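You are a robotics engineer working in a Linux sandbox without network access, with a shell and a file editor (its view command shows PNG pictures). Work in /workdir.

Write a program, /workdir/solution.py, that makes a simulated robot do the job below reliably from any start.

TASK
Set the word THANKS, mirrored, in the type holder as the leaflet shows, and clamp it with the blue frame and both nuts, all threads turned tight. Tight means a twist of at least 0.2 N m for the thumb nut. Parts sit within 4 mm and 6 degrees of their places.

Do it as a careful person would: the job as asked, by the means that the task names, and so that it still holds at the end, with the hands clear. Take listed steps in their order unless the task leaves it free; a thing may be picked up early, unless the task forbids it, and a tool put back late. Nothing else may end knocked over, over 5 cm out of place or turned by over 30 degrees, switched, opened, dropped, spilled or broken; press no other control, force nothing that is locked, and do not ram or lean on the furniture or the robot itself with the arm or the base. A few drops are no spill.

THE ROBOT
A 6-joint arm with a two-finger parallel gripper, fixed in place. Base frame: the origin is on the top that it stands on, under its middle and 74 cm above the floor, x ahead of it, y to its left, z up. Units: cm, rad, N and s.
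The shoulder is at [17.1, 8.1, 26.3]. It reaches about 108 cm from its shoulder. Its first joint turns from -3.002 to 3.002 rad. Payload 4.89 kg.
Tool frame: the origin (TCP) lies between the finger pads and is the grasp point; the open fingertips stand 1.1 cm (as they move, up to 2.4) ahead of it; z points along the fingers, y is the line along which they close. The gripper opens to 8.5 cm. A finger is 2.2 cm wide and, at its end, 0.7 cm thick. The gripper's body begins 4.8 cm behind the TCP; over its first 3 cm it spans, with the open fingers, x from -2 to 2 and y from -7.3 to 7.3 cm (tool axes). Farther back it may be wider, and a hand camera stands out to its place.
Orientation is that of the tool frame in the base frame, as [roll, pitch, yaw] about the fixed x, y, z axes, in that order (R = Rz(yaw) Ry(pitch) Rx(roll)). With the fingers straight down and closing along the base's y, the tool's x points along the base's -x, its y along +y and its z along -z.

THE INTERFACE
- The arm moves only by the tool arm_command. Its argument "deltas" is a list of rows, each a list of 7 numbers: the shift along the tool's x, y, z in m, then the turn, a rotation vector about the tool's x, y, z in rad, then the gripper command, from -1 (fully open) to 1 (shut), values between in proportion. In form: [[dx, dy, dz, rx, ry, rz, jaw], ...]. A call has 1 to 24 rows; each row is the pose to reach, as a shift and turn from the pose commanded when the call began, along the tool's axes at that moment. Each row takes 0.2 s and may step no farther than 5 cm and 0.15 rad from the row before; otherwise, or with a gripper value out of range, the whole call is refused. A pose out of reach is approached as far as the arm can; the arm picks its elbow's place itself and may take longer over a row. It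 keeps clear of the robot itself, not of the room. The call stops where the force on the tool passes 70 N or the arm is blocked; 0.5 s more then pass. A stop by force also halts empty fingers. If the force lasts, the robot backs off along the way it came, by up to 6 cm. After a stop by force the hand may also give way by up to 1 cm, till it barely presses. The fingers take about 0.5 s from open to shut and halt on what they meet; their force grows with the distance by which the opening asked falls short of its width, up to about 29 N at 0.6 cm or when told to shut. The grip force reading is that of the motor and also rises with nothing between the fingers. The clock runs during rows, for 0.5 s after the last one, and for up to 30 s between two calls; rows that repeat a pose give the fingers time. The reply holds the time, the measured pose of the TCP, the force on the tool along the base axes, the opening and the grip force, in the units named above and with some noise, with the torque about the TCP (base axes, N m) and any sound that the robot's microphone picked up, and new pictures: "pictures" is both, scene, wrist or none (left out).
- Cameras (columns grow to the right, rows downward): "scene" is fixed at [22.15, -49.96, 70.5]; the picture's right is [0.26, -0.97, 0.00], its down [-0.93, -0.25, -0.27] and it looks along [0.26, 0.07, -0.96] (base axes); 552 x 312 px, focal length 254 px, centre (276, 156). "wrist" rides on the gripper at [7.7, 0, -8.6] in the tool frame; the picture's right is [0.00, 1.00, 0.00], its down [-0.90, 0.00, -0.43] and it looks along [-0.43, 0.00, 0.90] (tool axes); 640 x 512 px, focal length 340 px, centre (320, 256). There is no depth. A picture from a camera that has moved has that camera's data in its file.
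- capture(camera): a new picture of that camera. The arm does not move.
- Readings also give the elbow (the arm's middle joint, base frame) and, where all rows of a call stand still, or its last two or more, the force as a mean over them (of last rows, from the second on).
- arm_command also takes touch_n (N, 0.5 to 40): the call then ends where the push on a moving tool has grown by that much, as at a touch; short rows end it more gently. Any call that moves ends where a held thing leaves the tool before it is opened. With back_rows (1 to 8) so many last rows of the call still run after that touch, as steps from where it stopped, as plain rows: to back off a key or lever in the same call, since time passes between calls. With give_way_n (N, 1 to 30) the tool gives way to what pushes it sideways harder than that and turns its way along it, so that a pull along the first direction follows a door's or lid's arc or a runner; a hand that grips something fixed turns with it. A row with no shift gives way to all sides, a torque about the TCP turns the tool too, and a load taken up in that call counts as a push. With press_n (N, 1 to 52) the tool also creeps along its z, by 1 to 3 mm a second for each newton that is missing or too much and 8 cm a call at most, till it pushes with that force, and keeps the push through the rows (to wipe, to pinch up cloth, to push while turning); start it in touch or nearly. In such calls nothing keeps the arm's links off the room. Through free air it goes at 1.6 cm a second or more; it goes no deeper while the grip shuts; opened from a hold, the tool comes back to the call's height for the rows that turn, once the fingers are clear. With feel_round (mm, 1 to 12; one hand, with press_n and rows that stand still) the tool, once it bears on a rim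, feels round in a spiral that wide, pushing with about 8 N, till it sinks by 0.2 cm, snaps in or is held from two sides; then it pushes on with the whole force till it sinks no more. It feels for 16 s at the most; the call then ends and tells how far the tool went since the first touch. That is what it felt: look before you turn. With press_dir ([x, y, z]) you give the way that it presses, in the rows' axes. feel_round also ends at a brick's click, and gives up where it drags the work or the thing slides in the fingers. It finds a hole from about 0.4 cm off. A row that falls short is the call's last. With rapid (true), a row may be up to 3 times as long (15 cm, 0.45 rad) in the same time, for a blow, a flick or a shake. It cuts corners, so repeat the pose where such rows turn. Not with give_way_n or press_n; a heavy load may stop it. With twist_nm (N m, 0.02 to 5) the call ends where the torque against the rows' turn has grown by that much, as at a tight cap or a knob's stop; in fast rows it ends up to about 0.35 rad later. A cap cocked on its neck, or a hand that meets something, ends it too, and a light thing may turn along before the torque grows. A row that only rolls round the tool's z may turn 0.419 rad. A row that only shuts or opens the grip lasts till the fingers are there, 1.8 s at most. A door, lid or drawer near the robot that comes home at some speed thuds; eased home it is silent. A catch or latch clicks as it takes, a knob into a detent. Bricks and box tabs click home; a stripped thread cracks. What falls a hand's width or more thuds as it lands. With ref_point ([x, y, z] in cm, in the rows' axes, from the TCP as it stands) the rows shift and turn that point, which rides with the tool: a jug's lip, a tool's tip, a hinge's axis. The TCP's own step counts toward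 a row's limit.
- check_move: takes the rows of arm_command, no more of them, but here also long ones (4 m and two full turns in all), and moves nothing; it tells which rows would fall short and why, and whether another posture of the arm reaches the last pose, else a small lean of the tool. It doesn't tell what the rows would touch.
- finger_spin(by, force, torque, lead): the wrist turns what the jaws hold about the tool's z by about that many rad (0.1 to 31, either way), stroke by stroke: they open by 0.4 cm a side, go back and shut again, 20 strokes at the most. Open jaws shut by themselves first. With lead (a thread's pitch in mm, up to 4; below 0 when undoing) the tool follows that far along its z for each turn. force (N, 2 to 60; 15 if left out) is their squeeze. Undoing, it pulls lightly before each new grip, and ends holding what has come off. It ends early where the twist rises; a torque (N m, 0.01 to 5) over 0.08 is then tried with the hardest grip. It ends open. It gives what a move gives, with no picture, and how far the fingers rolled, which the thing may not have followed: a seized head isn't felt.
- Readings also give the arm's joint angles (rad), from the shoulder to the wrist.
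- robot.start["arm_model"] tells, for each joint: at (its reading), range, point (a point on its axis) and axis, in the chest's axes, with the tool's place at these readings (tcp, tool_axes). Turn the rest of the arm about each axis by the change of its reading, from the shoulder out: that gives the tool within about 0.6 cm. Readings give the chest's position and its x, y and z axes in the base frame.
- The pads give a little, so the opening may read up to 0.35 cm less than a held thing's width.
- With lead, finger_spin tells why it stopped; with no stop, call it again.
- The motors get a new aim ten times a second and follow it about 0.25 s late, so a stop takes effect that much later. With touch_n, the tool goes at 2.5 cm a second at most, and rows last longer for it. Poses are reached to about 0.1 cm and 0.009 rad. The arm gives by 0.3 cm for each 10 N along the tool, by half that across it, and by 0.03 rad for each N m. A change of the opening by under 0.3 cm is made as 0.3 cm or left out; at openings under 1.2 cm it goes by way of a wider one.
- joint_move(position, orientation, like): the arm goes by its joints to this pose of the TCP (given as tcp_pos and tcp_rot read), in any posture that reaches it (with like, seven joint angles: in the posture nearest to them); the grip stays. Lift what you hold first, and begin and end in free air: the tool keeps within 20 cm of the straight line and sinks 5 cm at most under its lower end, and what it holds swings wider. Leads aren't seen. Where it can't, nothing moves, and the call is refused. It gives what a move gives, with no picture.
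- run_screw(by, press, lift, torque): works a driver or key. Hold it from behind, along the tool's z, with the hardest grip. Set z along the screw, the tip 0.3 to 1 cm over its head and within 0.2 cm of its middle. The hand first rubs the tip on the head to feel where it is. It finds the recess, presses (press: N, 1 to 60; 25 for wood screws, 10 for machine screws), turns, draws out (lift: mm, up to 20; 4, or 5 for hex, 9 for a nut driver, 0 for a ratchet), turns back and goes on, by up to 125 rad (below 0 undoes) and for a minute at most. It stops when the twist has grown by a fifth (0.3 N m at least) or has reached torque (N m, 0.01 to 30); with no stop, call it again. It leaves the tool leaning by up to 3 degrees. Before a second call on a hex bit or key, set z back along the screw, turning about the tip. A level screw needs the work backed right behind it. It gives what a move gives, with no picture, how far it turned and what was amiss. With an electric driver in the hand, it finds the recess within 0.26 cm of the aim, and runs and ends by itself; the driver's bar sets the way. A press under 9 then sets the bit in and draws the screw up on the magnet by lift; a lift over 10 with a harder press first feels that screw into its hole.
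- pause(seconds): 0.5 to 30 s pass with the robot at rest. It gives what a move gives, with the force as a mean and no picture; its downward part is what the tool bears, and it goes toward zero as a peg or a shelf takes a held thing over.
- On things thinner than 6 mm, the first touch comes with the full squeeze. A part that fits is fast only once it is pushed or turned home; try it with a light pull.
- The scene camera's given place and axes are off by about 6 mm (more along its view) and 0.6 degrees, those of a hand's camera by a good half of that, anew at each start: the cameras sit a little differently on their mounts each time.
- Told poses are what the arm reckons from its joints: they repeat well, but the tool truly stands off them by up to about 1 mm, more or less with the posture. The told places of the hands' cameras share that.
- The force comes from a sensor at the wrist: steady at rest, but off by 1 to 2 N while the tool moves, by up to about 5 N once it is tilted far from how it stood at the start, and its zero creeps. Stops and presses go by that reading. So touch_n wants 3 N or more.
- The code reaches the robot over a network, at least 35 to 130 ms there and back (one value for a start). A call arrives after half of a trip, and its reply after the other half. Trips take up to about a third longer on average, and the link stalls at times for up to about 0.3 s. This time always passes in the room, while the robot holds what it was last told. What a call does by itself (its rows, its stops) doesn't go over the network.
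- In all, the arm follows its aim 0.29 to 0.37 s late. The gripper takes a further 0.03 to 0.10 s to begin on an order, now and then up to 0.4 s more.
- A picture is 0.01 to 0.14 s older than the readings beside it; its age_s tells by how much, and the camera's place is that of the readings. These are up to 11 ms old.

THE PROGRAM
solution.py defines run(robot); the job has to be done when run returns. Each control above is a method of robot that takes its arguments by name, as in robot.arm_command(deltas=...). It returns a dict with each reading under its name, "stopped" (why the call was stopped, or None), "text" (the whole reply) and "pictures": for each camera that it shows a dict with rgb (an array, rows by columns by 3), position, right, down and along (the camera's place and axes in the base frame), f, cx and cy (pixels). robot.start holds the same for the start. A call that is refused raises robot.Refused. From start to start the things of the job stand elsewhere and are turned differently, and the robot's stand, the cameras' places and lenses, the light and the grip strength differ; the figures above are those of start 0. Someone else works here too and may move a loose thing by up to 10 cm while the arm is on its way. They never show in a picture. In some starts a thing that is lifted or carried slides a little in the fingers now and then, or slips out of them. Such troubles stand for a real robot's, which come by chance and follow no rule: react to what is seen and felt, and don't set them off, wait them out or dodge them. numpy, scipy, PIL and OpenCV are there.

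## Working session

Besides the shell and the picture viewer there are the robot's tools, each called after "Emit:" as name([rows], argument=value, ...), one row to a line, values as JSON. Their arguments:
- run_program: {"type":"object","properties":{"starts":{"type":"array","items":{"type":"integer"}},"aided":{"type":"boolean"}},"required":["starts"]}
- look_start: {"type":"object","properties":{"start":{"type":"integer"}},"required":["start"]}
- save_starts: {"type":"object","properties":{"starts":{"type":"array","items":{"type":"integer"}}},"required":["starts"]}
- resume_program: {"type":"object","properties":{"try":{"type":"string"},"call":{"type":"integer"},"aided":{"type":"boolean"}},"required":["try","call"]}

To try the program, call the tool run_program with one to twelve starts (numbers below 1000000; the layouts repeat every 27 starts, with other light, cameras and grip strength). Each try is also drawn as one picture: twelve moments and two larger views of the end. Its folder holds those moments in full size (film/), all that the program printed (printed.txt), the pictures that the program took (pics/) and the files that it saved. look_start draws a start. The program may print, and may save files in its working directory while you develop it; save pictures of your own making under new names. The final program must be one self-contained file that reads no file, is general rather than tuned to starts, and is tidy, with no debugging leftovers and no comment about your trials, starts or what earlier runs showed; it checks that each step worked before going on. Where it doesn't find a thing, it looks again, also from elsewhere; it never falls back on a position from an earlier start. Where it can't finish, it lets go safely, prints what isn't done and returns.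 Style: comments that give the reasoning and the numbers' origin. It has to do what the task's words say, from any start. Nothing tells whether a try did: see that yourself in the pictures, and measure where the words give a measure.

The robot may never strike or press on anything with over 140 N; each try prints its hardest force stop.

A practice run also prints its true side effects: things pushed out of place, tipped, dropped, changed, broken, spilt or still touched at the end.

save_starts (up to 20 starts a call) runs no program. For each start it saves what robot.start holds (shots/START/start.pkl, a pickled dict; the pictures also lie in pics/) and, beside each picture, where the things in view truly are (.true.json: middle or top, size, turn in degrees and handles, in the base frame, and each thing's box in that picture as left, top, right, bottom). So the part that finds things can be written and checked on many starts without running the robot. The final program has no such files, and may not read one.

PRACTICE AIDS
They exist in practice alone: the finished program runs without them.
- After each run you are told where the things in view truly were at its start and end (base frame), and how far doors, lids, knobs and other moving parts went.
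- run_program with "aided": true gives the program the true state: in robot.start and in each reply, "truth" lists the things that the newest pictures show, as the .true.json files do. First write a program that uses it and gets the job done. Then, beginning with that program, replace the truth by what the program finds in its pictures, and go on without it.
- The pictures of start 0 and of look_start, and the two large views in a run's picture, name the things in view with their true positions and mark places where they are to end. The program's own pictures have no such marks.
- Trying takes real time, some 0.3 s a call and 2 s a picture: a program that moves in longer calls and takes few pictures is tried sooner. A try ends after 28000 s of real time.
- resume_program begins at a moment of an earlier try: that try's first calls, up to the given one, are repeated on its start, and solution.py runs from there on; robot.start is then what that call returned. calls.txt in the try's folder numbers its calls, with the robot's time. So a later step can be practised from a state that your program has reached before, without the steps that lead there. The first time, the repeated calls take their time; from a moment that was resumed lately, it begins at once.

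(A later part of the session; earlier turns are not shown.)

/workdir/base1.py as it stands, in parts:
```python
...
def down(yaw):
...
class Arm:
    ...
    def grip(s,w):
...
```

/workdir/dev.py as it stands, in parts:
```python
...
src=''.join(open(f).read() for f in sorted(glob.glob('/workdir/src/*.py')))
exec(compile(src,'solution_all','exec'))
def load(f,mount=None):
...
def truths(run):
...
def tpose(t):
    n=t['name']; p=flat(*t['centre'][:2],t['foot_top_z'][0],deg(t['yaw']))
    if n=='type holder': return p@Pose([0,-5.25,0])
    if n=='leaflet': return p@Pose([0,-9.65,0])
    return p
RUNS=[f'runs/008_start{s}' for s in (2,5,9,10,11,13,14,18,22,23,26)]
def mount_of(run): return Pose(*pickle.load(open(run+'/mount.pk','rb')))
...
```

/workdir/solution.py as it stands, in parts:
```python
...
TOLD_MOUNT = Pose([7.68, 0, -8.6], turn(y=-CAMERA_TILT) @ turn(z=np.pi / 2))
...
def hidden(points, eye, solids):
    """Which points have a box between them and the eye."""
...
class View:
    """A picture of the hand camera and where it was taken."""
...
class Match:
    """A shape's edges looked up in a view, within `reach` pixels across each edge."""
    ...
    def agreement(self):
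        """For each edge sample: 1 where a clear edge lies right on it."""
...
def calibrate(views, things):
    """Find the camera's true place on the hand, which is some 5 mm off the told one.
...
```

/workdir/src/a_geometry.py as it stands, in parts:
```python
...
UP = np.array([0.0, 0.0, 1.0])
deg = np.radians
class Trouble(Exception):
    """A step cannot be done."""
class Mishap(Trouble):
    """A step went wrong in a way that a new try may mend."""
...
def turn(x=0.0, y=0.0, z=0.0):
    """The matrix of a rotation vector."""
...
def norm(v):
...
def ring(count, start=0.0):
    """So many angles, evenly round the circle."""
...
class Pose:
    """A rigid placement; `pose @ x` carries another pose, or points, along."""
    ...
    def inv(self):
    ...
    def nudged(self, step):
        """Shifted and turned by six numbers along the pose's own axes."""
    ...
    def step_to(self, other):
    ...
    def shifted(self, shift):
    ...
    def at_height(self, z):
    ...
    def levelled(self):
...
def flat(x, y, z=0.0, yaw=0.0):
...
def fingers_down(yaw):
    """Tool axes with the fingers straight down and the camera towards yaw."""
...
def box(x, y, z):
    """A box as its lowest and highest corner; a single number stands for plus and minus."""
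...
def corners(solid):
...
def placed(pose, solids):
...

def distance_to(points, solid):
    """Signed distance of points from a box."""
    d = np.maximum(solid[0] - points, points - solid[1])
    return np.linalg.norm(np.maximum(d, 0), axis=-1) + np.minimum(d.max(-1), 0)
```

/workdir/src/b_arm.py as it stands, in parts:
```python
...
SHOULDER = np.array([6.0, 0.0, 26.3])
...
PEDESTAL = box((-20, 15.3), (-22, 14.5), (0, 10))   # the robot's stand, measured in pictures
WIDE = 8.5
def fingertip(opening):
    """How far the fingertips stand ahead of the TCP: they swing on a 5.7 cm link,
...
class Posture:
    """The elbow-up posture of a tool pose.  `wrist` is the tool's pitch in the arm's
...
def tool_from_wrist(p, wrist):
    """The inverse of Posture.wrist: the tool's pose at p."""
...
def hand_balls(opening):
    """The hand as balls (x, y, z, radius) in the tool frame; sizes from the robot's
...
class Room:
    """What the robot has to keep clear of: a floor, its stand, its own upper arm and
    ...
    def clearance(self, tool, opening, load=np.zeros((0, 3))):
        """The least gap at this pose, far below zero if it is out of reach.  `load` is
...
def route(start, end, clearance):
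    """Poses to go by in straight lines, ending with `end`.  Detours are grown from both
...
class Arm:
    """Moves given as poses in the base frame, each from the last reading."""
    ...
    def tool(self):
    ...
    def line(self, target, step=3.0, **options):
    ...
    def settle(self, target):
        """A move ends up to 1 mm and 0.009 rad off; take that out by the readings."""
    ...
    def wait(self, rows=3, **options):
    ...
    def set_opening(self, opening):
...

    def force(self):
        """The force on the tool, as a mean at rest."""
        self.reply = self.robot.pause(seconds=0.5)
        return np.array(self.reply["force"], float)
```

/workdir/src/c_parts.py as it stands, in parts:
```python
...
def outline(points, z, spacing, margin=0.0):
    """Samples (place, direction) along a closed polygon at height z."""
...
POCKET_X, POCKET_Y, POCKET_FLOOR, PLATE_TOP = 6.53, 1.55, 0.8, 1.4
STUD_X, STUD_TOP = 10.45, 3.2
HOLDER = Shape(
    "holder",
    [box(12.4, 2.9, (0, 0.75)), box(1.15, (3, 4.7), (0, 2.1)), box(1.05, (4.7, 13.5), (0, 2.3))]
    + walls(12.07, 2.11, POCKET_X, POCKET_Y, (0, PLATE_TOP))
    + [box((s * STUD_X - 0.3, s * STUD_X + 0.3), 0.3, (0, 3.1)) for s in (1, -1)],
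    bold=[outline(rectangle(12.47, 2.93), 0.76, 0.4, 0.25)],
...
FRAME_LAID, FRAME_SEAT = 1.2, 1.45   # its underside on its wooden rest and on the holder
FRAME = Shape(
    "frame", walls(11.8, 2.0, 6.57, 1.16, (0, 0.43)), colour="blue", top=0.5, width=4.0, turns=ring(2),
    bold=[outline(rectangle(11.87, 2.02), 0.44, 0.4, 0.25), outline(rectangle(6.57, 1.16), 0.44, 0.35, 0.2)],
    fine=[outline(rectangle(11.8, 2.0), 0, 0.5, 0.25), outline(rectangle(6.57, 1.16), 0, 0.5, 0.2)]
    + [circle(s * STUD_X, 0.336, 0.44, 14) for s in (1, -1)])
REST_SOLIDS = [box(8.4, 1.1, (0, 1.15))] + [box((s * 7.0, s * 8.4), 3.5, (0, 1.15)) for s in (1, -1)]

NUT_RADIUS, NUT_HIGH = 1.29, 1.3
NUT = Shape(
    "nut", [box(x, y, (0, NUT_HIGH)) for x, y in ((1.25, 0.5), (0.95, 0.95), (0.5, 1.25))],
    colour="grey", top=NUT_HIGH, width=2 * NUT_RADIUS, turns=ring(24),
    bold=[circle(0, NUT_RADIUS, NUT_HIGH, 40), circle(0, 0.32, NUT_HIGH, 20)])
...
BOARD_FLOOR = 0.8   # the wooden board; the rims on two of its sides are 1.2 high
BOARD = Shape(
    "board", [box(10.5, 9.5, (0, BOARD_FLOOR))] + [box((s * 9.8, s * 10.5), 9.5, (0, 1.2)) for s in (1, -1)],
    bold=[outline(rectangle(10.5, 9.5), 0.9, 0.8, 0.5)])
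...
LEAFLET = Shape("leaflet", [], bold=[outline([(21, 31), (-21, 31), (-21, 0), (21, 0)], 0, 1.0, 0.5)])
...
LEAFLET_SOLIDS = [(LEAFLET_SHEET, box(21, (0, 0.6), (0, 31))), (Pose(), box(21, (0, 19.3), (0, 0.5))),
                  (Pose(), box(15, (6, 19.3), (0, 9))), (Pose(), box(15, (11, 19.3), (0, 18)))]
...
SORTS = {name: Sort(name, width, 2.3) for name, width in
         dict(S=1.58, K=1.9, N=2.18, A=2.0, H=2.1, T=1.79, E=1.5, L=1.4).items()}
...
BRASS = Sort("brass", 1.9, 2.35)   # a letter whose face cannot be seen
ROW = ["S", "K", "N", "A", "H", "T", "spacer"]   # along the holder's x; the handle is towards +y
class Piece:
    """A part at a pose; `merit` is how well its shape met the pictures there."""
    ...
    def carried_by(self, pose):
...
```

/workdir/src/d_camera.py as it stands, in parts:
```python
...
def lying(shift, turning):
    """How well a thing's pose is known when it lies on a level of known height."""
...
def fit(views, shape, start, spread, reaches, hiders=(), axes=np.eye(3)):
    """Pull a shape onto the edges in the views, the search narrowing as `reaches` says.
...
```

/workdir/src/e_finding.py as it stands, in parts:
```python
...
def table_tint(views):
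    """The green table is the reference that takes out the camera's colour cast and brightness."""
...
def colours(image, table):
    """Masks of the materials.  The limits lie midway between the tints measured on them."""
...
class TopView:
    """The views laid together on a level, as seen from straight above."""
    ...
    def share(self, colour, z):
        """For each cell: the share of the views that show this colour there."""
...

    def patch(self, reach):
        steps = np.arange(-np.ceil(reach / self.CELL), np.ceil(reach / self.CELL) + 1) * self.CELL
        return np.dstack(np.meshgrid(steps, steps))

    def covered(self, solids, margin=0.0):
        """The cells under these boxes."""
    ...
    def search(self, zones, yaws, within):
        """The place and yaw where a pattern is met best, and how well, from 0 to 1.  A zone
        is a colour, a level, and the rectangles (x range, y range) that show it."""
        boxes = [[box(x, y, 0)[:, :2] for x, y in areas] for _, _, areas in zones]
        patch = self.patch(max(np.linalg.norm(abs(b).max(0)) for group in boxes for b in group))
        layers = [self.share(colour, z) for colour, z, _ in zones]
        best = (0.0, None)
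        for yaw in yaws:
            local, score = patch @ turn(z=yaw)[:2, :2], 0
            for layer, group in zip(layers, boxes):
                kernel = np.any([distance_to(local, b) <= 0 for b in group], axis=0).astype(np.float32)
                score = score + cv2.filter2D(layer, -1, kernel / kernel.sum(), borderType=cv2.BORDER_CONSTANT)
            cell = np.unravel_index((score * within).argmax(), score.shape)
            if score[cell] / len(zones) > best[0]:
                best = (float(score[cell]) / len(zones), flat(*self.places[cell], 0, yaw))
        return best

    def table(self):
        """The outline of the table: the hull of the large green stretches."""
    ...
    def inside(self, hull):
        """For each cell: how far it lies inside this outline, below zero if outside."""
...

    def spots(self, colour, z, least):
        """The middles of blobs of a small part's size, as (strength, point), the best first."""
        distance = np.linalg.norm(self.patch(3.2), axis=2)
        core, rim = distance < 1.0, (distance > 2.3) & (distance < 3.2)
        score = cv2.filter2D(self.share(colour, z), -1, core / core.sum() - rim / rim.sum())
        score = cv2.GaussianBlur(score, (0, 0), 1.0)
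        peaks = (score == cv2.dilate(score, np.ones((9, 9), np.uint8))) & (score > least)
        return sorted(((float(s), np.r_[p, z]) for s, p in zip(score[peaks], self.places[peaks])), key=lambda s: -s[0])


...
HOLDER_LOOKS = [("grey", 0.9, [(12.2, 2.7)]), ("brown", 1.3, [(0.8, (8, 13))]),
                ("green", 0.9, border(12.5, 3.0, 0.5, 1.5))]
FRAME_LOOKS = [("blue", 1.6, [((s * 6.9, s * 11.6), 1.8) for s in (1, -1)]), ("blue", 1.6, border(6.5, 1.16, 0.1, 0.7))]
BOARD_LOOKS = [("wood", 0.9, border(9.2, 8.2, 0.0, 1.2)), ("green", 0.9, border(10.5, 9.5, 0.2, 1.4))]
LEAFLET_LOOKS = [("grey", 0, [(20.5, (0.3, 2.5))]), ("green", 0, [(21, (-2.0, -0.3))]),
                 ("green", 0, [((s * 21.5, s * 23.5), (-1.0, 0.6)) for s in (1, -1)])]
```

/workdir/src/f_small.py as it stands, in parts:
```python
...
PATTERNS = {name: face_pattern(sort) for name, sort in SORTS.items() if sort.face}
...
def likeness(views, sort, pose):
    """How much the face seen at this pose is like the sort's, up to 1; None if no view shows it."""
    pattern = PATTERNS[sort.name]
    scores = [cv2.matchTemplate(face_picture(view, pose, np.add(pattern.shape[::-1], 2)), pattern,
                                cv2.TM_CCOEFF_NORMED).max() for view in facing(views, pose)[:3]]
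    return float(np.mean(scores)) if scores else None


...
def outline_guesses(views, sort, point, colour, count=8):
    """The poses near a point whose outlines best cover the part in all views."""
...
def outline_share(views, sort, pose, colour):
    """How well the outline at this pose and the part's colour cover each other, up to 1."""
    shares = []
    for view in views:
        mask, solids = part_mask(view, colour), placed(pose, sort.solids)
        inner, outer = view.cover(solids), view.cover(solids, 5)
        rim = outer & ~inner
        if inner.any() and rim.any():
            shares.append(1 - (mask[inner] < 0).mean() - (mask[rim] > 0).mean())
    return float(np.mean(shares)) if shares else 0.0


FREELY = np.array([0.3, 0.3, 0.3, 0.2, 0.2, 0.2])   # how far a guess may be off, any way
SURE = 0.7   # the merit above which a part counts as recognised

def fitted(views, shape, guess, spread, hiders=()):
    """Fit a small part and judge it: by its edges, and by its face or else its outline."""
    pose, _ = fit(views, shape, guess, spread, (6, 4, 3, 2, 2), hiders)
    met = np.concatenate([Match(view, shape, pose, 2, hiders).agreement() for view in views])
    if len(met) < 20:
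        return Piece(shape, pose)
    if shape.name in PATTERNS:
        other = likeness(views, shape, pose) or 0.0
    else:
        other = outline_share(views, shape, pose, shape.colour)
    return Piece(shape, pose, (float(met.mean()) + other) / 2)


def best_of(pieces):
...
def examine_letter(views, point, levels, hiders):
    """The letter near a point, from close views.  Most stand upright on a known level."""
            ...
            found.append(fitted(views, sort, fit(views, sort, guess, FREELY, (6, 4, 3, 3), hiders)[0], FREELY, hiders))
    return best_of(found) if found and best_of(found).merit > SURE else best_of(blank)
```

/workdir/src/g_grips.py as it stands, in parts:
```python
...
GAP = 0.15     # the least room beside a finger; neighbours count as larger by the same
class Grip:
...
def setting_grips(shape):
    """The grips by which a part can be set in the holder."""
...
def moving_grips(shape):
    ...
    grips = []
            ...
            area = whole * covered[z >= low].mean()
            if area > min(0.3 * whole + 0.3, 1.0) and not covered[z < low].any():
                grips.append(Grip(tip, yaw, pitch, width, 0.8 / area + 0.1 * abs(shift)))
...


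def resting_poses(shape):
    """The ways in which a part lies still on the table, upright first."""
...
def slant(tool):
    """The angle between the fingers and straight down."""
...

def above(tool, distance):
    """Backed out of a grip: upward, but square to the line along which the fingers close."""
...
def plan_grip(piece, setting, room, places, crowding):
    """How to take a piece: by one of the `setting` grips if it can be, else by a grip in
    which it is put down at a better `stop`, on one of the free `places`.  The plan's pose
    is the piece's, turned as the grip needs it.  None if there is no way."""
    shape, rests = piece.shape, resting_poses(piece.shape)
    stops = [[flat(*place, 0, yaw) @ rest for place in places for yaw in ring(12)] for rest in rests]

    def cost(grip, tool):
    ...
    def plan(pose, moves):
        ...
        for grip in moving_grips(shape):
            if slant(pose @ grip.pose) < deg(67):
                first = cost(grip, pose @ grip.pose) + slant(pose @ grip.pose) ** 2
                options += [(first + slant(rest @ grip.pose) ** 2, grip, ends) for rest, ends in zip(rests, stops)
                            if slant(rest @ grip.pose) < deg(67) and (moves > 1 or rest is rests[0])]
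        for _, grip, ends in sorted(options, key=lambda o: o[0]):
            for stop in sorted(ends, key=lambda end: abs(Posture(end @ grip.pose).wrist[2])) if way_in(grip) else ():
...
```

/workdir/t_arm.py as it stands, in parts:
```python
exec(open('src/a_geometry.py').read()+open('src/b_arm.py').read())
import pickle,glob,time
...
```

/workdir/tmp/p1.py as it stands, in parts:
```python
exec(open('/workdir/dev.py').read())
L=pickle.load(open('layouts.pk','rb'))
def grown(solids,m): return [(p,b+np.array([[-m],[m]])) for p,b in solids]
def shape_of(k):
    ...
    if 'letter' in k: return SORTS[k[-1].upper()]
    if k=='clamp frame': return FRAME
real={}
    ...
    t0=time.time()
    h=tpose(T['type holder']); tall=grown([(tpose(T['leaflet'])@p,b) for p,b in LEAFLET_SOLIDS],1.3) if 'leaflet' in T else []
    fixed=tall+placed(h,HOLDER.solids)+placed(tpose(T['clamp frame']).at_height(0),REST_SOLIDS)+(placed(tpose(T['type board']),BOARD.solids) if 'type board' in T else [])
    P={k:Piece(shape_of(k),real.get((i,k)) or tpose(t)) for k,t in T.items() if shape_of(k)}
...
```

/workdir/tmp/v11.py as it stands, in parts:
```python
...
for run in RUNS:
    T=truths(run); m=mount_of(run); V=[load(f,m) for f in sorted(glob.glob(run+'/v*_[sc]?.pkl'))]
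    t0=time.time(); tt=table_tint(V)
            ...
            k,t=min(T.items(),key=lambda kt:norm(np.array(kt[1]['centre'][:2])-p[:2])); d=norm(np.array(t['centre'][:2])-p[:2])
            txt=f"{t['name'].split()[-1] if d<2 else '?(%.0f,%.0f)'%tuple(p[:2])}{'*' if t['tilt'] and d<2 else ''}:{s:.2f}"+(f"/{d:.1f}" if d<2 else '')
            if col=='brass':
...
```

View /workdir/tmp/a.png

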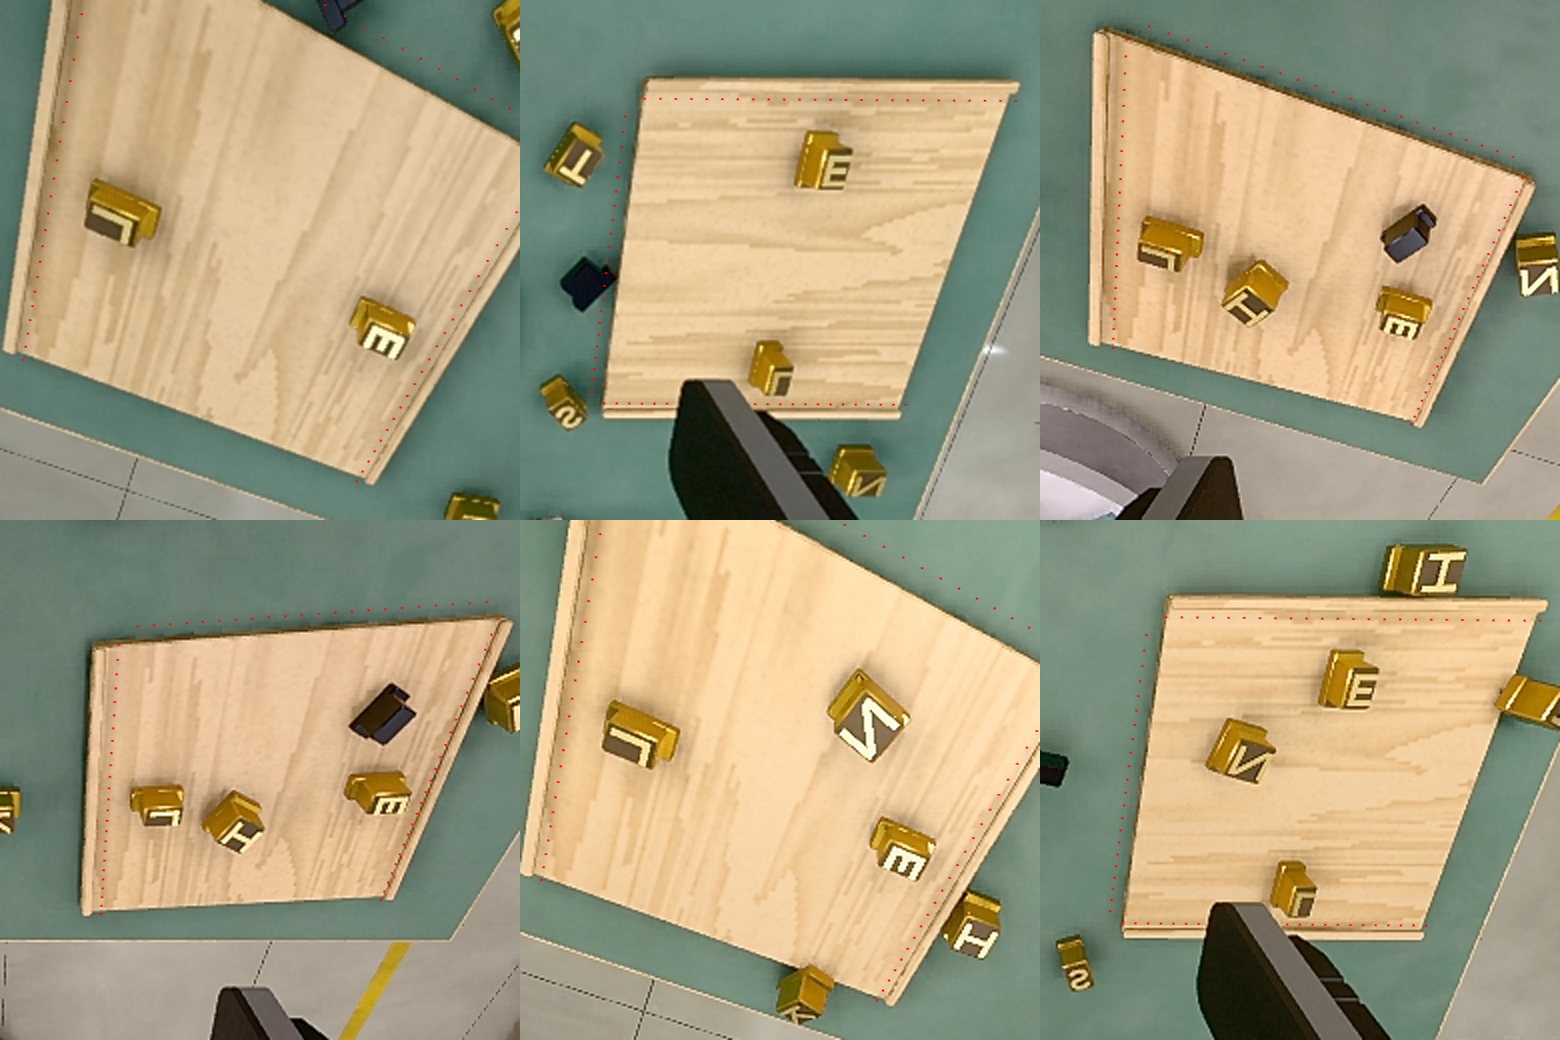

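```bash
cd /workdir && python3 - <<'EOF'
s=open('dev.py').read()
s=s.replace("    if n=='leaflet':","    if n=='type board': return p@flat(0,0,0,np.pi/2)\n    if n=='leaflet':")
open('dev.py','w').write(s)
EOF
python3 tmp/p1.py | grep -E "^(2|5|9|10|11|13|14|18|22) "
cat > tmp/w3.py <<'EOF'
exec(open('/workdir/dev.py').read())
for run in RUNS:
    T=truths(run); m=mount_of(run); V=[load(f,m) for f in sorted(glob.glob(run+'/v*_[sc]?.pkl'))]
    tt=table_tint(V)
    for v in V: v.colours=colours(v.image,tt)
    lp=tpose(T['leaflet']); hiders=[(lp@p,b) for p,b in LEAFLET_SOLIDS[:1]]+[(Pose(),PEDESTAL)]
    t0=time.time(); top=TopView(V,hiders); ins=top.inside(top.table()); t1=time.time()
    def err(p,t,sym=1): 
        d=tpose(t).step_to(p); a=(np.degrees(d[5])+180/sym)%(360/sym)-180/sym; return np.round([d[0],d[1],a],2)
    s,b=top.search(BOARD_LOOKS,ring(120)[:60],ins>5)
    R=[fit(V,BOARD,b@flat(0,0,0,y),lying(1,0.05),(10,8,6,4,3),hiders) for y in (0,np.pi/2)]
    print(run[-2:],round(s,2),[(err(p,T['type board'],2),round(q,2)) for p,q in R],end=' ')
    h=tpose(T['type holder']); f=tpose(T['clamp frame'])
    large=top.covered(placed(h,HOLDER.solids)+placed(f,FRAME.solids+REST_SOLIDS),0.3)
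    never=top.covered([(lp,LEAFLET_SOLIDS[1][1]),(Pose(),PEDESTAL)],0.0)|(ins<0)
    floor=np.maximum(top.share('green',0),top.share('wood',BOARD_FLOOR))
    d=np.linalg.norm(top.patch(3.6),axis=2); k=((d>2.4)&(d<3.6)).astype(np.float32)
    around_=cv2.filter2D(floor,-1,k/k.sum())
    print('%.1f %.1f'%(t1-t0,time.time()-t1))
    for col,z,least in (('brass',1.7,0.12),('dark',1.4,0.15),('grey',1.3,0.25)):
        out=[]
        for s,p in top.spots(col,z,least):
            i,j=np.round((p[1::-1]-top.places[0,0,::-1])/top.CELL).astype(int)
            if never[i,j]: continue
            r=s*(0.2+around_[i,j])*(0.3 if large[i,j] else 1)
            want=dict(brass='letter',dark='spacer',grey='nut')[col]
            dd=min([norm(np.array(t['centre'][:2])-p[:2]) for t in T.values() if want in t['name']]+[99])
            other=min([norm(np.array(t['centre'][:2])-p[:2]) for t in T.values() if any(w in t['name'] for w in ('letter','spacer','nut'))])
            out.append((r,'%.2f'%r+('*' if dd<2 else 'o' if other<2.2 else '(%.0f,%.0f)'%tuple(p[:2]))))
        out.sort(reverse=True); n=dict(brass=10,dark=3,grey=4)[col]
        print('   ',col,' '.join(o for _,o in out[:n]),end='')
    print()
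EOF
python3 tmp/w3.py
```

```text
2 k:[y 7>7 c0.4] n:[x 7>7 c0.6] a:[y 14>14 c0.4] h:[x 14>14 c0.2] t:TIGHT<2 0s><2 0s>[y 29>29 c0.6] spin 2.4 6s
5 s:[x 7>7 c0.2] k:[y 24>22 c0.5][y 52>37 c0.6] spin 2.4 2s
9 s:[x 10>30 c0.3] n:[y 22>22 c0.3] h:[x 15>15 c0.2] spacer:[x 7>7 c0.2] spin 2.4 2s
10 a:[y 22>22 c0.5] spacer:TIGHTFAIL(6) spin 2.4 385s
11 s:[x 12>37 c0.3] h:[y 14>14 c0.3] spin 2.4 2s
13 n:[x 7>7 c0.2] a:[y 0>0 c0.4][y 29>59 c0.6] nut0:[y 14>14 c0.4] spin 2.2 3s
14 k:[x 33>52 c0.4] h:[y 7>7 c0.3] spin 2.4 2s
18 a:[x 0>0 c0.2] nut0:[y 14>14 c0.4] spin 2.4 2s
22 n:n h:[x 7>7 c0.2] spin 2.4 1s
t2 0.91 [(array([ 0.31, -0.14,  0.14]), 0.74), (array([  1.33,   0.87, -89.87]), 0.69)] 0.2 1.4
    brass 0.91* 0.91* 0.91* 0.81* 0.78* 0.70* 0.58* 0.53(27,1) 0.45* 0.15(27,7)    dark 0.68* 0.40(18,-2) 0.37(36,-4)    grey 1.01* 1.00* 0.49(26,9) 0.48(26,-15)
t5 0.91 [(array([ 0.07, -0.04, -0.  ]), 0.79), (array([ -0.4 ,   0.96, -89.9 ]), 0.58)] 0.2 1.3
    brass 0.88* 0.80* 0.79* 0.77* 0.73* 0.63(27,6) 0.60* 0.50* 0.36* 0.15(18,-59)    dark 0.68* 0.43(36,1) 0.38(0,-27)    grey 1.03* 0.97* 0.54(26,10) 0.45(26,-2)
t9 0.92 [(array([ 0.05, -0.14, -0.12]), 0.64), (array([  0.5 ,   0.87, -90.  ]), 0.45)] 0.2 1.3
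    brass 0.79* 0.66* 0.64* 0.63* 0.59* 0.53* 0.39* 0.30* 0.11(22,-53)    dark 0.78* 0.49(34,6) 0.49(-15,-25)    grey 1.03* 1.01* 0.55(4,-27) 0.46(26,-5)
10 0.95 [(array([-0.01, -0.27, -0.02]), 0.62), (array([ 0.5 ,  0.76, 89.99]), 0.44)] 0.2 1.2
    brass 0.92* 0.75* 0.75* 0.74* 0.55* 0.51* 0.43* 0.40* 0.13(25,-52) 0.05(21,-52)    dark 0.53* 0.51(-10,-26) 0.46(42,6)    grey 1.05* 1.04* 0.59(22,12) 0.54(9,-29)
11 0.95 [(array([ 0.08, -0.1 ,  0.08]), 0.76), (array([  0.56,   0.91, -89.94]), 0.61)] 0.2 1.3
    brass 0.85* 0.75* 0.75* 0.74* 0.69* 0.59* 0.51* 0.37* 0.13(19,-56) 0.05(15,-56)    dark 0.51(-17,-26) 0.49* 0.48(34,6)    grey 1.07* 1.07* 0.45(27,-5) 0.42(-17,-28)
13 0.93 [(array([0.  , 0.08, 0.43]), 0.76), (array([  0.55,   0.91, -89.37]), 0.62)] 0.1 1.2
    brass 0.84* 0.66* 0.63* 0.50* 0.50* 0.46* 0.44* 0.33* 0.11(32,-36) 0.07(32,-42)    dark 0.77* 0.43o 0.33o    grey 1.06* 0.83* 0.68(31,9) 0.56(14,-31)
14 0.93 [(array([-0.01, -0.12,  0.13]), 0.68), (array([  0.46,   0.89, -89.98]), 0.58)] 0.2 1.2
    brass 0.86* 0.80* 0.72* 0.70* 0.61* 0.58* 0.46* 0.43* 0.13(30,-47) 0.07(31,-42)    dark 0.79* 0.47(41,6) 0.46(38,6)    grey 0.99* 0.97* 0.51(22,12) 0.49(32,-5)
18 0.9 [(array([ 0.1 , -0.06, -0.41]), 0.7), (array([ 0.61,  0.93, 89.77]), 0.56)] 0.2 1.4
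    brass 0.82* 0.74* 0.72* 0.70* 0.61* 0.59* 0.50* 0.47* 0.19(16,-54) 0.14(21,-53)    dark 0.67* 0.45(36,6) 0.45(34,6)    grey 1.03* 0.94* 0.55(8,-69) 0.46(27,-5)
22 0.88 [(array([-0.02, -0.1 ,  0.08]), 0.71), (array([  0.55,   0.8 , -89.85]), 0.52)] 0.2 1.4
    brass 0.64* 0.62* 0.58* 0.53* 0.51* 0.45* 0.44* 0.39* 0.12(26,-48) 0.07(21,-50)    dark 0.79* 0.15(24,-27) 0.09(42,-25)    grey 1.08* 1.06* 0.58o 0.50(11,-32)
23 0.92 [(array([ 0.07, -0.1 , -0.07]), 0.82), (array([  0.56,   0.9 , -89.99]), 0.65)] 0.2 1.4
    brass 0.95* 0.92* 0.81* 0.80* 0.56* 0.41* 0.40(26,1) 0.38* 0.30* 0.13(20,-66)    dark 0.55* 0.51(-17,-34) 0.48(18,-2)    grey 1.07* 1.06* 0.52(7,-53) 0.49(26,-7)
26 0.96 [(array([ 0.07, -0.11,  0.22]), 0.63), (array([  0.56,   0.89, -89.79]), 0.55)] 0.2 1.3
    brass 0.74* 0.65* 0.63* 0.62* 0.61* 0.60* 0.50* 0.47* 0.12(26,-48) 0.09(13,-26)    dark 0.87* 0.35(17,-22) 0.16(28,-3)    grey 1.01* 0.99* 0.56(5,-29) 0.49(26,-0)
```

```bash
cd /workdir && python3 - <<'EOF'
s=open('src/g_grips.py').read()
s=s.replace("if area > min(0.3 * whole + 0.3, 1.0) and","if area > min(0.33 * whole, 0.9) and")
s=s.replace('''def above(tool, distance):''','''def off_table(tool, width):
    """A quick first test: the hand points downward and is clear of the table."""
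    if slant(tool) > deg(67):
        return False
    hand = hand_balls(round(width, 1))
    return (hand[:, :3] @ tool.R[2] + tool.p[2] - hand[:, 3]).min() > GAP


def above(tool, distance):''')
s=s.replace('''            if slant(pose @ grip.pose) < deg(67):
                first = cost(grip, pose @ grip.pose) + slant(pose @ grip.pose) ** 2
                options += [(first + slant(rest @ grip.pose) ** 2, grip, ends) for rest, ends in zip(rests, stops)
                            if slant(rest @ grip.pose) < deg(67) and (moves > 1 or rest is rests[0])]
''','''            tool = pose @ grip.pose
            if off_table(tool, grip.width):
                options += [(cost(grip, tool) + slant(tool) ** 2 + slant(rest @ grip.pose) ** 2, grip, ends)
                            for rest, ends in zip(rests, stops if moves > 1 else stops[:1])
                            if off_table(rest @ grip.pose, grip.width)]
''')
s=s.replace("for yaw in ring(12)] for rest in rests]","for yaw in ring(8)] for rest in rests]")
open('src/g_grips.py','w').write(s)
EOF
timeout 500 python3 tmp/p1.py | grep -E "FAIL|TIGHT|\]\[|^(10|14) "
```

```text
2 k:[y 7>7 c0.4] n:[x 7>7 c0.6] a:[y 14>14 c0.4] h:[x 14>14 c0.2] t:TIGHT<2 0s><2 0s>[y 29>29 c0.6] spin 2.4 5s
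5 s:[x 7>7 c0.2] k:[y 24>22 c0.5][y 52>37 c0.6] spin 2.4 2s
10 a:[y 22>22 c0.5] spacer:<2 0s>[y 55>37 c1.5] spin 2.4 1s
13 n:[x 7>7 c0.2] a:[y 0>0 c0.4][y 29>59 c0.6] nut0:[y 14>14 c0.4] spin 2.2 2s
14 k:[x 33>52 c0.4] h:[y 7>7 c0.3] spin 2.4 2s
17 s:[x 7>7 c0.2] n:[y 15>15 c0.3] spacer:TIGHT<2 0s>[y 14>14 c0.7] nut0:<2 0s>[y 14>14 c0.4] spin 1.2 4s
```

```bash
cd /workdir && python3 - <<'EOF'
s=open('src/a_geometry.py').read()
s=s.replace('''def distance_to(points, solid):''','''def grown(solids, margin):
    return [(pose, solid + [[-margin], [margin]]) for pose, solid in solids]


def distance_to(points, solid):''')
open('src/a_geometry.py','w').write(s)

s=open('src/e_finding.py').read()
s=s.replace('''    def patch(self, reach):''','''    def cell(self, point):
        """The row and column of the cell under a point."""
        index = np.round((point[:2] - self.places[0, 0]) / self.CELL).astype(int)[::-1]
        return tuple(np.clip(index, 0, np.subtract(self.places.shape[:2], 1)))

    def depth_in(self, mask):
        """For each cell: how far it is from the nearest cell outside the mask."""
        return cv2.distanceTransform(mask.astype(np.uint8), cv2.DIST_L2, 5) * self.CELL

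    def patch(self, reach):''')
s=s.replace("best = (0.0, None)\n        for yaw in yaws:","best = (0.0, Pose())\n        for yaw in yaws:")
s=s.replace('''    def spots(self, colour, z, least):
        """The middles of blobs of a small part's size, as (strength, point), the best first."""
        distance = np.linalg.norm(self.patch(3.2), axis=2)
        core, rim = distance < 1.0, (distance > 2.3) & (distance < 3.2)
        score = cv2.filter2D(self.share(colour, z), -1, core / core.sum() - rim / rim.sum())
        score = cv2.GaussianBlur(score, (0, 0), 1.0)
        peaks = (score == cv2.dilate(score, np.ones((9, 9), np.uint8))) & (score > least)
        return sorted(((float(s), np.r_[p, z]) for s, p in zip(score[peaks], self.places[peaks])), key=lambda s: -s[0])
''','''    def spots(self, colour, floor):
        """Blobs of a small part's size, as (rank, point).  Those with bare floor all
        round them rank first; true parts reach 0.3 to 1."""
        distance, z = np.linalg.norm(self.patch(3.4), axis=2), 1.7 if colour == "brass" else 1.3
        core, rim = distance < 1.0, (distance > 2.3) & (distance < 3.4)
        score = cv2.filter2D(self.share(colour, z), -1, core / core.sum() - rim / rim.sum())
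        score = cv2.GaussianBlur(score, (0, 0), 1.0)
        peaks = (score == cv2.dilate(score, np.ones((9, 9), np.uint8))) & (score > 0.12)
        rank = score * (0.2 + cv2.filter2D(floor, -1, rim / rim.sum()))
        return [(float(r), np.r_[p, z]) for r, p in zip(rank[peaks], self.places[peaks])]
''')
open('src/e_finding.py','w').write(s.rstrip()+'\n\n\n')

s=open('src/f_small.py').read()
s=s.replace('''def fitted(views, shape, guess, spread, hiders=()):
    """Fit a small part and judge it: by its edges, and by its face or else its outline."""
    pose, _ = fit(views, shape, guess, spread, (6, 4, 3, 2, 2), hiders)
    met = np.concatenate([Match(view, shape, pose, 2, hiders).agreement() for view in views])
    if len(met) < 20:
        return Piece(shape, pose)
    if shape.name in PATTERNS:
        other = likeness(views, shape, pose) or 0.0
    else:
        other = outline_share(views, shape, pose, shape.colour)
    return Piece(shape, pose, (float(met.mean()) + other) / 2)
''','''def edge_share(views, shape, pose, hiders=()):
    """The share of a part's edges that the views show at this pose."""
    met = np.concatenate([Match(view, shape, pose, 2, hiders).agreement() for view in views])
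    return float(met.mean()) if len(met) >= 20 else 0.0


def fitted(views, shape, guess, spread, hiders=()):
    """Fit a small part and judge it: by its edges, and by its face or else its outline."""
    pose, _ = fit(views, shape, guess, spread, (6, 4, 3, 2, 2), hiders)
    if shape.name in PATTERNS:
        other = likeness(views, shape, pose)
    else:
        other = outline_share(views, shape, pose, shape.colour)
    return Piece(shape, pose, (edge_share(views, shape, pose, hiders) + other) / 2)


def stood(views, piece, levels, hiders):
    """A piece that seems to stand nearly upright on a level does so exactly."""
    level = min(levels, key=lambda z: abs(z - piece.pose.p[2]))
    if piece.pose.tilt > deg(7) or abs(level - piece.pose.p[2]) > 0.3:
        return piece
    return fitted(views, piece.shape, piece.pose.levelled().at_height(level), lying(0.3, 0.1), hiders)
''')
s=s.replace('''up to 1; None if no view shows it."""''','''up to 1."""''').replace("if scores else None","if scores else 0.0")
s=s.replace('''    return best_of(found) if found and best_of(found).merit > SURE else best_of(blank)
''','''    return stood(views, best_of(found) if found and best_of(found).merit > SURE else best_of(blank), levels, hiders)


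def examine_spacer(views, point, levels, hiders):
    """The black spacer shows little but its outline, so of poses that fit about equally
    well, one in which it can lie still is taken."""
    sort = SORTS["spacer"]
    found = [stood(views, fitted(views, sort, guess, FREELY, hiders), levels, hiders)
             for guess in outline_guesses(views, sort, point, "dark")]
    return max(found, key=lambda piece: piece.merit + 0.05 * (abs(piece.pose.R[2, [0, 2]]).max() > np.cos(deg(6))))


def examine_nut(views, point, levels, hiders):
    found = []
    for level in levels:
        guess, _ = fit(views, NUT, flat(*point[:2], level), lying(0.8, 1e-4), (20, 14, 10, 8), hiders)
        found.append(fitted(views, NUT, guess, lying(0.3, 1e-4), hiders))
    if best_of(found).merit < SURE:   # it may lean on something
        for piece in list(found):
            guess, _ = fit(views, NUT, piece.pose, FREELY, (12, 10, 8, 8, 6), hiders)
            found.append(stood(views, fitted(views, NUT, guess, FREELY, hiders), levels, hiders))
    return best_of(found)


def examine_frame(views, point, levels, hiders):
    top = TopView(views, hiders)
    _, guess = top.search(FRAME_LOOKS, ring(120)[:60], np.linalg.norm(top.places - point[:2], axis=2) < 14)
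    found = []
    for level in (0, FRAME_LAID, 2.5):
        pose, _ = fit(views, FRAME, guess.at_height(level), [1, 1, 1, 0.1, 0.1, 0.1], (24, 16, 12, 8, 6, 4, 3, 2), hiders)
        if pose.tilt < deg(1.5) and abs(pose.p[2] - level) < 0.2:
            pose, _ = fit(views, FRAME, pose.levelled().at_height(level), lying(0.3, 0.02), (4, 3, 2), hiders)
        found.append(Piece(FRAME, pose, fit(views, FRAME, pose, lying(0.01, 1e-4), (2,), hiders)[1]))
    return best_of(found)
''')
open('src/f_small.py','w').write(s)
EOF
cat > src/h_bench.py <<'EOF'


# ---------------------------------------------------------------- knowing the bench

# From here the hand camera sees the whole table: x, y, z, the camera's side, and a lean away from it.
SURVEY = [(26, -58, 32, 0, 0.35), (22, -68, 30, 0, 0), (27, -22, 30, 0, 0), (44, -22, 30, 0.4, 0),
          (44, -60, 30, 0, 0), (38, -75, 30, 2.0, 0.25), (16, -78, 30, 1.57, 0.25)]
OVER_ALL = 27.5     # the leaflet, the tallest thing, is 26.5 high
WIDE_BERTH = 1.3    # kept from the leaflet, which the lightest touch would shift
LIKELY = 0.25       # a spot of this rank is worth a close look

Spot = collections.namedtuple("Spot", "rank colour point")


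class Bench:
    """What is known of the table, and the moves and looks that keep it known."""

    def __init__(self, robot):
        self.arm, self.mount, self.table_tint = Arm(robot), TOLD_MOUNT, None
        self.holder = self.board = self.leaflet = self.frame_rest = None
        self.loose = []      # pieces that lie about
        self.spots = []      # places where the last views suggest more of them
        self.set = []        # pieces in the holder, in its frame
        self.held = None     # the piece in the fingers, in the tool's frame
        self.grip = None     # how it was taken
        self.missed = {}     # by name: where a piece was when it went missing
        self.surveys = 0

    # ---- obstacles

    def tall(self, margin=WIDE_BERTH):
        return grown([(self.leaflet @ pose, solid) for pose, solid in LEAFLET_SOLIDS], margin) if self.leaflet else []

    def large(self):
        things = (self.holder, HOLDER.solids), (self.board, BOARD.solids), (self.frame_rest, REST_SOLIDS)
        return [(pose, solid) for pose, solids in things if pose for solid in solids]

    def set_solids(self):
        return [solid for piece in self.set for solid in piece.carried_by(self.holder).solids]

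    def solids(self, but=None, margin=WIDE_BERTH):
        small = [solid for piece in self.loose if piece is not but for solid in piece.solids] + self.set_solids()
        small += [(flat(*spot.point[:2]), box(1.6, 1.6, (0, 3))) for spot in self.spots if spot.rank > LIKELY]
        return self.tall(margin) + self.large() + grown(small, GAP)

    def hiders(self, point=None):
        """What may stand between the camera and the table, or a part at this point."""
        solids = self.tall(0)[:1] + [(Pose(), PEDESTAL)]
        if point is not None:
            solids += self.set_solids() + grown(placed(self.holder, HOLDER.solids), -0.1)
            solids += [solid for piece in self.loose if 1.5 < norm(piece.centre - point) < 9 for solid in piece.solids]
        return solids

    def crowding(self, tool, width):
        """A cost for fingers that come down close to anything, known or not."""
        outside = tool @ [[0, side * (width / 2 + 2), fingertip(width)] for side in (1, -1)]
        return sum(0.3 * max(1 - self.floor_room[self.map.cell(point)], 0) for point in outside)

    def free_places(self, count=3):
        """Bare spots of the table near the holder and at a handy reach, for putting things down."""
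        places, taken = self.map.places, [piece.centre for piece in self.loose] + [spot.point for spot in self.spots]
        reach = np.linalg.norm(places - SHOULDER[:2], axis=2)
        room, chosen = np.minimum(self.table_room, self.map.depth_in(~self.map.covered(self.tall(7)))), []
        for point in taken:
            room = np.minimum(room, np.linalg.norm(places - point[:2], axis=2) - 1.5)
        for _ in range(count):
            merit = np.minimum(room, 6.5) - 0.02 * np.linalg.norm(places - self.holder.p[:2], axis=2)
            merit -= 0.2 * np.maximum(abs(reach - 62) - 14, 0)
            chosen.append(places[np.unravel_index(merit.argmax(), merit.shape)])
            room = room * (np.linalg.norm(places - chosen[-1], axis=2) > 9)
        return chosen

    # ---- moving

    def move(self, target, step, **options):
        """A straight move that minds the held piece.  Tells whether a touch ended it."""
        stopped = self.arm.line(target, step, **options)
        if self.held:
            if stopped:
                self.arm.wait()
            if self.arm.opening < 0.8:   # no part is taken by less than 1.2
                piece, self.held = self.held.carried_by(self.arm.tool), None
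                self.miss(piece, "slipped out of the fingers")
        if stopped and not options:
            raise Mishap("the arm was stopped on its way")
        return bool(stopped)

    def travel_room(self):
        return Room(self.solids(), TRAVEL if self.surveys else OVER_ALL)

    def go(self, target):
        """Through free air to a pose above the things."""
        room, load = self.travel_room(), np.zeros((0, 3))
        if self.held:
            load = np.vstack([pose @ corners(solid) for pose, solid in self.held.solids])
        way = route(self.arm.tool, target, lambda tool: room.clearance(tool, self.arm.opening, load))
        if not way:
            raise Mishap("no clear way for the arm")
        for pose in way:
            self.move(pose, 3.0 if self.held else 4.5)

    # ---- looking

    def look(self):
        self.arm.wait(2, pictures="wrist")
        view = View(self.arm.reply["pictures"]["wrist"], self.arm.tool, self.arm.opening, self.mount)
        if self.table_tint is not None:
            view.colours = colours(view.image, self.table_tint)
        return view

    def look_from(self, poses):
        """Views from those of the poses that are free."""
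        views, room = [], self.travel_room()
        self.arm.set_opening(WIDE)
        for pose in poses:
            if room.clearance(pose, WIDE) > 0.6:
                self.go(pose)
                views.append(self.look())
        return views

    def look_at(self, point, count, distance=8.5, before=(), facing=np.zeros(3)):
        """Views with the point that far ahead of the TCP, each from a new side, and as
        near as can be to the way `facing`."""
        views, room, poses = list(before), self.travel_room(), []
        for wrist in itertools.product((0, 0.2, -0.2, 0.45, -0.45), (0, 0.25, -0.25, 0.5, -0.5), ring(12, -2.88)):
            R = tool_from_wrist(point, wrist).R
            poses.append(tool_from_wrist(point - R @ [4.3 - 0.45 * distance, 0, distance], wrist))

        def way(camera):
            return (camera.p - point) / norm(camera.p - point)

        def cost(pose):
            seen_from = way(pose @ self.mount)
            alike = max((seen_from @ way(view.camera) - np.cos(deg(40)) for view in views), default=0)
            rolling = abs(Posture(pose).wrist[2] - Posture(self.arm.tool).wrist[2])
            return 1.5 * slant(pose) + 0.15 * rolling + 10 * max(alike, 0) - 4 * seen_from @ facing

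        for _ in range(count):
            free = (pose for pose in sorted(poses, key=cost) if room.clearance(pose, WIDE) > 0.7
                    and not hidden(point[None], (pose @ self.mount).p, self.tall(1))[0])
            views += self.look_from(itertools.islice(free, 1))
        return views

    def survey(self):
        """Look over the whole table, each time from other places.  Returns the views and
        how well the holder was found, and leaves the spots to the caller."""
        shift, turning = [([0, 0], 0), ([4, 3], 0.5), ([-3, 5], -0.5)][self.surveys % 3]
        views = self.look_from(Pose([x + shift[0], y + shift[1], z], fingers_down(yaw + turning) @ turn(y=-lean))
                               for x, y, z, yaw, lean in SURVEY)
        self.surveys += 1
        self.table_tint = table_tint(views)
        for view in views:
            view.colours = colours(view.image, self.table_tint)
        top = TopView(views)
        self.on_table = top.inside(top.table())
        self.leaflet = self.find(top, LEAFLET, LEAFLET_LOOKS, 5) or self.leaflet
        top = TopView(views, self.hiders())
        self.holder = self.find(top, HOLDER, HOLDER_LOOKS, 0)
        # The board is nearly square; only its edges tell which way round it lies.
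        self.board = self.find(top, BOARD, BOARD_LOOKS, 0, turns=(0, np.pi / 2)) or self.board
        return top

    def find(self, top, shape, looks, margin, level=0.0, turns=(0,)):
        """A large thing's pose, or None.  True matches score over 0.8, others under 0.6."""
        score, guess = top.search(looks, ring(120), self.on_table > margin)
        fits = [fit(top.views, shape, guess @ flat(0, 0, level, yaw), lying(1.5, 0.1), (12, 8, 6, 4, 3), top.hiders)
                for yaw in turns]
        note("find", shape.name, round(score, 2), [round(q, 2) for _, q in fits])  #D
        return max(fits, key=lambda f: f[1])[0] if score > 0.62 else None

    def draw_map(self, views):
        """Note where the table is bare, and where small parts seem to lie."""
        self.map = top = TopView(views, self.hiders())
        self.table_room = top.depth_in(top.share("green", 0) > 0.4)
        self.floor_room = top.depth_in(self.floor(top) > 0.4)
        self.spots = []
        for colour in ("brass", "dark", "grey"):
            self.note_spots(top, colour)

    def floor(self, top):
        board = top.covered(placed(self.board, BOARD.solids), 0.5) if self.board else 0
        return np.maximum(top.share("green", 0), top.share("wood", BOARD_FLOOR) * board).astype(np.float32)

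    def note_spots(self, top, colour):
        known = self.loose + [piece.carried_by(self.holder) for piece in self.set]
        taken = [piece.centre for piece in known if piece.shape is not FRAME]
        taken += [spot.point for spot in self.spots if spot.colour == colour]
        never = top.covered(self.tall(0)[1:2] + [(Pose(), PEDESTAL)]) | (self.on_table < 0)
        # Holder and frame have such colours of their own, so a spot on them comes last.
        frame = [solid for piece in self.loose if piece.shape is FRAME for solid in piece.solids]
        doubtful = top.covered(placed(self.holder, HOLDER.solids) + frame, 0.3)
        for rank, point in top.spots(colour, self.floor(top)):
            if not never[top.cell(point)] and all(norm((point - other)[:2]) > 2 for other in taken):
                self.spots.append(Spot(rank * (0.3 if doubtful[top.cell(point)] else 1), colour, point))

    def take_stock(self):
        """Find the large things, calibrate the camera on holder and frame, and read all letters."""
        self.move(self.arm.tool.at_height(max(self.arm.tool.p[2], 33)), 3.0)
        for attempt in range(3):
            top = self.survey()
            frame = self.find(top, FRAME, FRAME_LOOKS, 0, FRAME_LAID)
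            note("survey", self.holder, frame, self.leaflet, self.board)  #D
            if not (self.holder and frame) or (attempt < 2 and not (self.leaflet and self.board)):
                self.surveys *= bool(self.leaflet)   # stay high until the leaflet is known
                continue
            close = self.look_from(tool_from_wrist(self.holder.p + UP * 14, [0, 0, roll]) for roll in (-2.3, -0.8, 0.8, 2.3))
            views = top.views + close
            self.mount, (self.holder, frame) = calibrate(views, [(HOLDER, self.holder), (FRAME, frame)])
            met = [fit([view], HOLDER, self.holder, lying(0.01, 1e-4), (2,))[1] for view in close]
            note("calibrated", TOLD_MOUNT.step_to(self.mount), np.round(met, 2), self.holder)  #D
            if len(met) > 1 and min(met) > 0.45:
                break
        else:
            raise Trouble("the holder and the frame were not both found")
        self.frame_rest, self.loose = frame.at_height(0), [Piece(FRAME, frame, 1.0)]
        self.refit(views)
        self.draw_map(views)
        self.examine_all(lambda spot: spot.colour == "brass")

    def refit(self, views):
        """Leaflet and board once more: close views place the edges that are near to a part best."""
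        if self.leaflet:
            self.leaflet = fit(views, LEAFLET, self.leaflet, lying(0.5, 0.02), (8, 6, 4, 3))[0]
        if self.board:
            self.board = fit(views, BOARD, self.board, lying(0.3, 0.01), (8, 6, 4, 3), self.hiders())[0]

    def survey_again(self):
        for _ in range(3):
            top = self.survey()
            if self.holder:
                self.draw_map(top.views)
                return top
        raise Trouble("the holder was not found again")

    # ---- the small parts

    def miss(self, piece, why):
        """Give up what is known of a piece, and the present try."""
        self.loose = [other for other in self.loose if other is not piece]
        self.missed[piece.name] = piece.centre
        raise Mishap(f"the {piece.name} {why}")

    def examine(self, spot):
        """Take a close look at a spot and note what lies there."""
        self.spots = [other for other in self.spots if other is not spot]
        method, count, distance = dict(brass=(examine_letter, 2, 8.5), dark=(examine_spacer, 3, 8.5),
                                       grey=(examine_nut, 2, 8.5), blue=(examine_frame, 3, 20))[spot.colour]
        views, hiders = self.look_at(spot.point, count, distance), self.hiders(spot.point)
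        if len(views) < 2:
            return
        levels = [0.0, BOARD_FLOOR]
        if distance_to(self.holder.inv() @ spot.point, box(12.5, 3, 9)) < 0:
            levels += [PLATE_TOP, NUT_SEAT]
        piece = method(views, spot.point, levels, hiders)
        if piece.shape is BRASS and piece.merit > 0.5:   # the face must be at one of its ends
            for side in (1, -1):
                views = self.look_at(piece.centre, 1, before=views, facing=side * piece.pose.R[:, 2])
            piece = method(views, piece.centre, levels, hiders)
        note("examined", spot.colour, round(spot.rank, 2), piece)  #D
        if piece.merit > 0.6:
            self.refit(views)
            self.loose = [other for other in self.loose if norm(other.centre - piece.centre) > 1.2] + [piece]
            self.spots = [other for other in self.spots if norm((other.point - piece.centre)[:2]) > 2]

    def examine_all(self, wanted):
        """Examine the likely spots of some kind, always the nearest one next."""
        while spots := [spot for spot in self.spots if spot.rank > LIKELY and wanted(spot)]:
            self.examine(min(spots, key=lambda spot: norm(spot.point - self.arm.tool.p)))

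    def known(self, shape):
        return best_of([piece for piece in self.loose if piece.shape is shape])

    def locate(self, shape):
        """A loose part: from what is known, from a look round the place where it went
        missing, or from new surveys."""
        last = self.missed.pop(shape.name, None)
        for search in range(3):
            if search:
                top = self.survey_again()
                if shape is FRAME:
                    last = top.search(FRAME_LOOKS, ring(120)[:60], self.on_table > 0)[1].p
            elif last is not None and shape is not FRAME:
                last = np.r_[last[:2], 1.5]
                self.note_spots(TopView(self.look_at(last, 3, 18), self.hiders()), shape.colour)
            if shape is FRAME and last is not None:
                self.examine(Spot(1.0, "blue", np.r_[last[:2], 1.5]))
            for _ in range(4 + 2 * search):
                spots = [spot for spot in self.spots if spot.colour == shape.colour]
                if self.known(shape) or not spots:
                    break
                # Nothing gets more than about 10 cm from where it was.
                self.examine(max(spots, key=lambda spot: spot.rank + (last is not None and norm(spot.point - last) < 12)))
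            if self.known(shape):
                return self.known(shape)
            blank = self.known(BRASS)
            if shape.colour == "brass" and blank and blank.pose.tilt > deg(60) and (search or last is not None):
                # All else is read, so this one, face down, is it; it is read when it stands.
                self.loose[self.loose.index(blank)] = Piece(shape, blank.pose, blank.merit)
                return self.known(shape)
        raise Trouble(f"the {shape.name} was not found")
EOF
cat > src/i_job.py <<'EOF'


# ---------------------------------------------------------------- handling parts

HOVER = 4.3   # a carried part's underside on arriving: above the studs and the set letters


class Hand(Bench):
    """Taking parts up, seeing how they sit in the fingers, and putting them down."""

    def pick(self, piece, plan):
        shape, arm = piece.shape, self.arm
        arm.set_opening(plan.opening)
        self.go(above(plan.pose @ plan.grip.pose, LIFT))
        # A last look: it sharpens the aim, and the piece may have been moved meanwhile.
        views, hiders = [self.look()], self.hiders(piece.centre)
        pose, bold = fit(views, shape, plan.pose, lying(0.3, 0.08), (8, 6, 4, 3, 2), hiders)
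        note("hover", piece.name, round(bold, 2), round(edge_share(views, shape, pose, hiders), 2), plan.pose.step_to(pose))  #D
        if max(bold, edge_share(views, shape, pose, hiders)) < 0.5:
            self.miss(piece, "is no longer where it was seen")
        tool = pose @ plan.grip.pose
        self.move(above(tool, 2.5), 2.0)
        touched = self.move(tool, 0.6, touch_n=7)
        if not touched:
            arm.settle(tool)
            arm.set_opening(0)
        note("gripped", touched, arm.opening, plan.grip.width)  #D
        if touched or abs(arm.opening - plan.grip.width) > 0.3:
            arm.set_opening(plan.opening)
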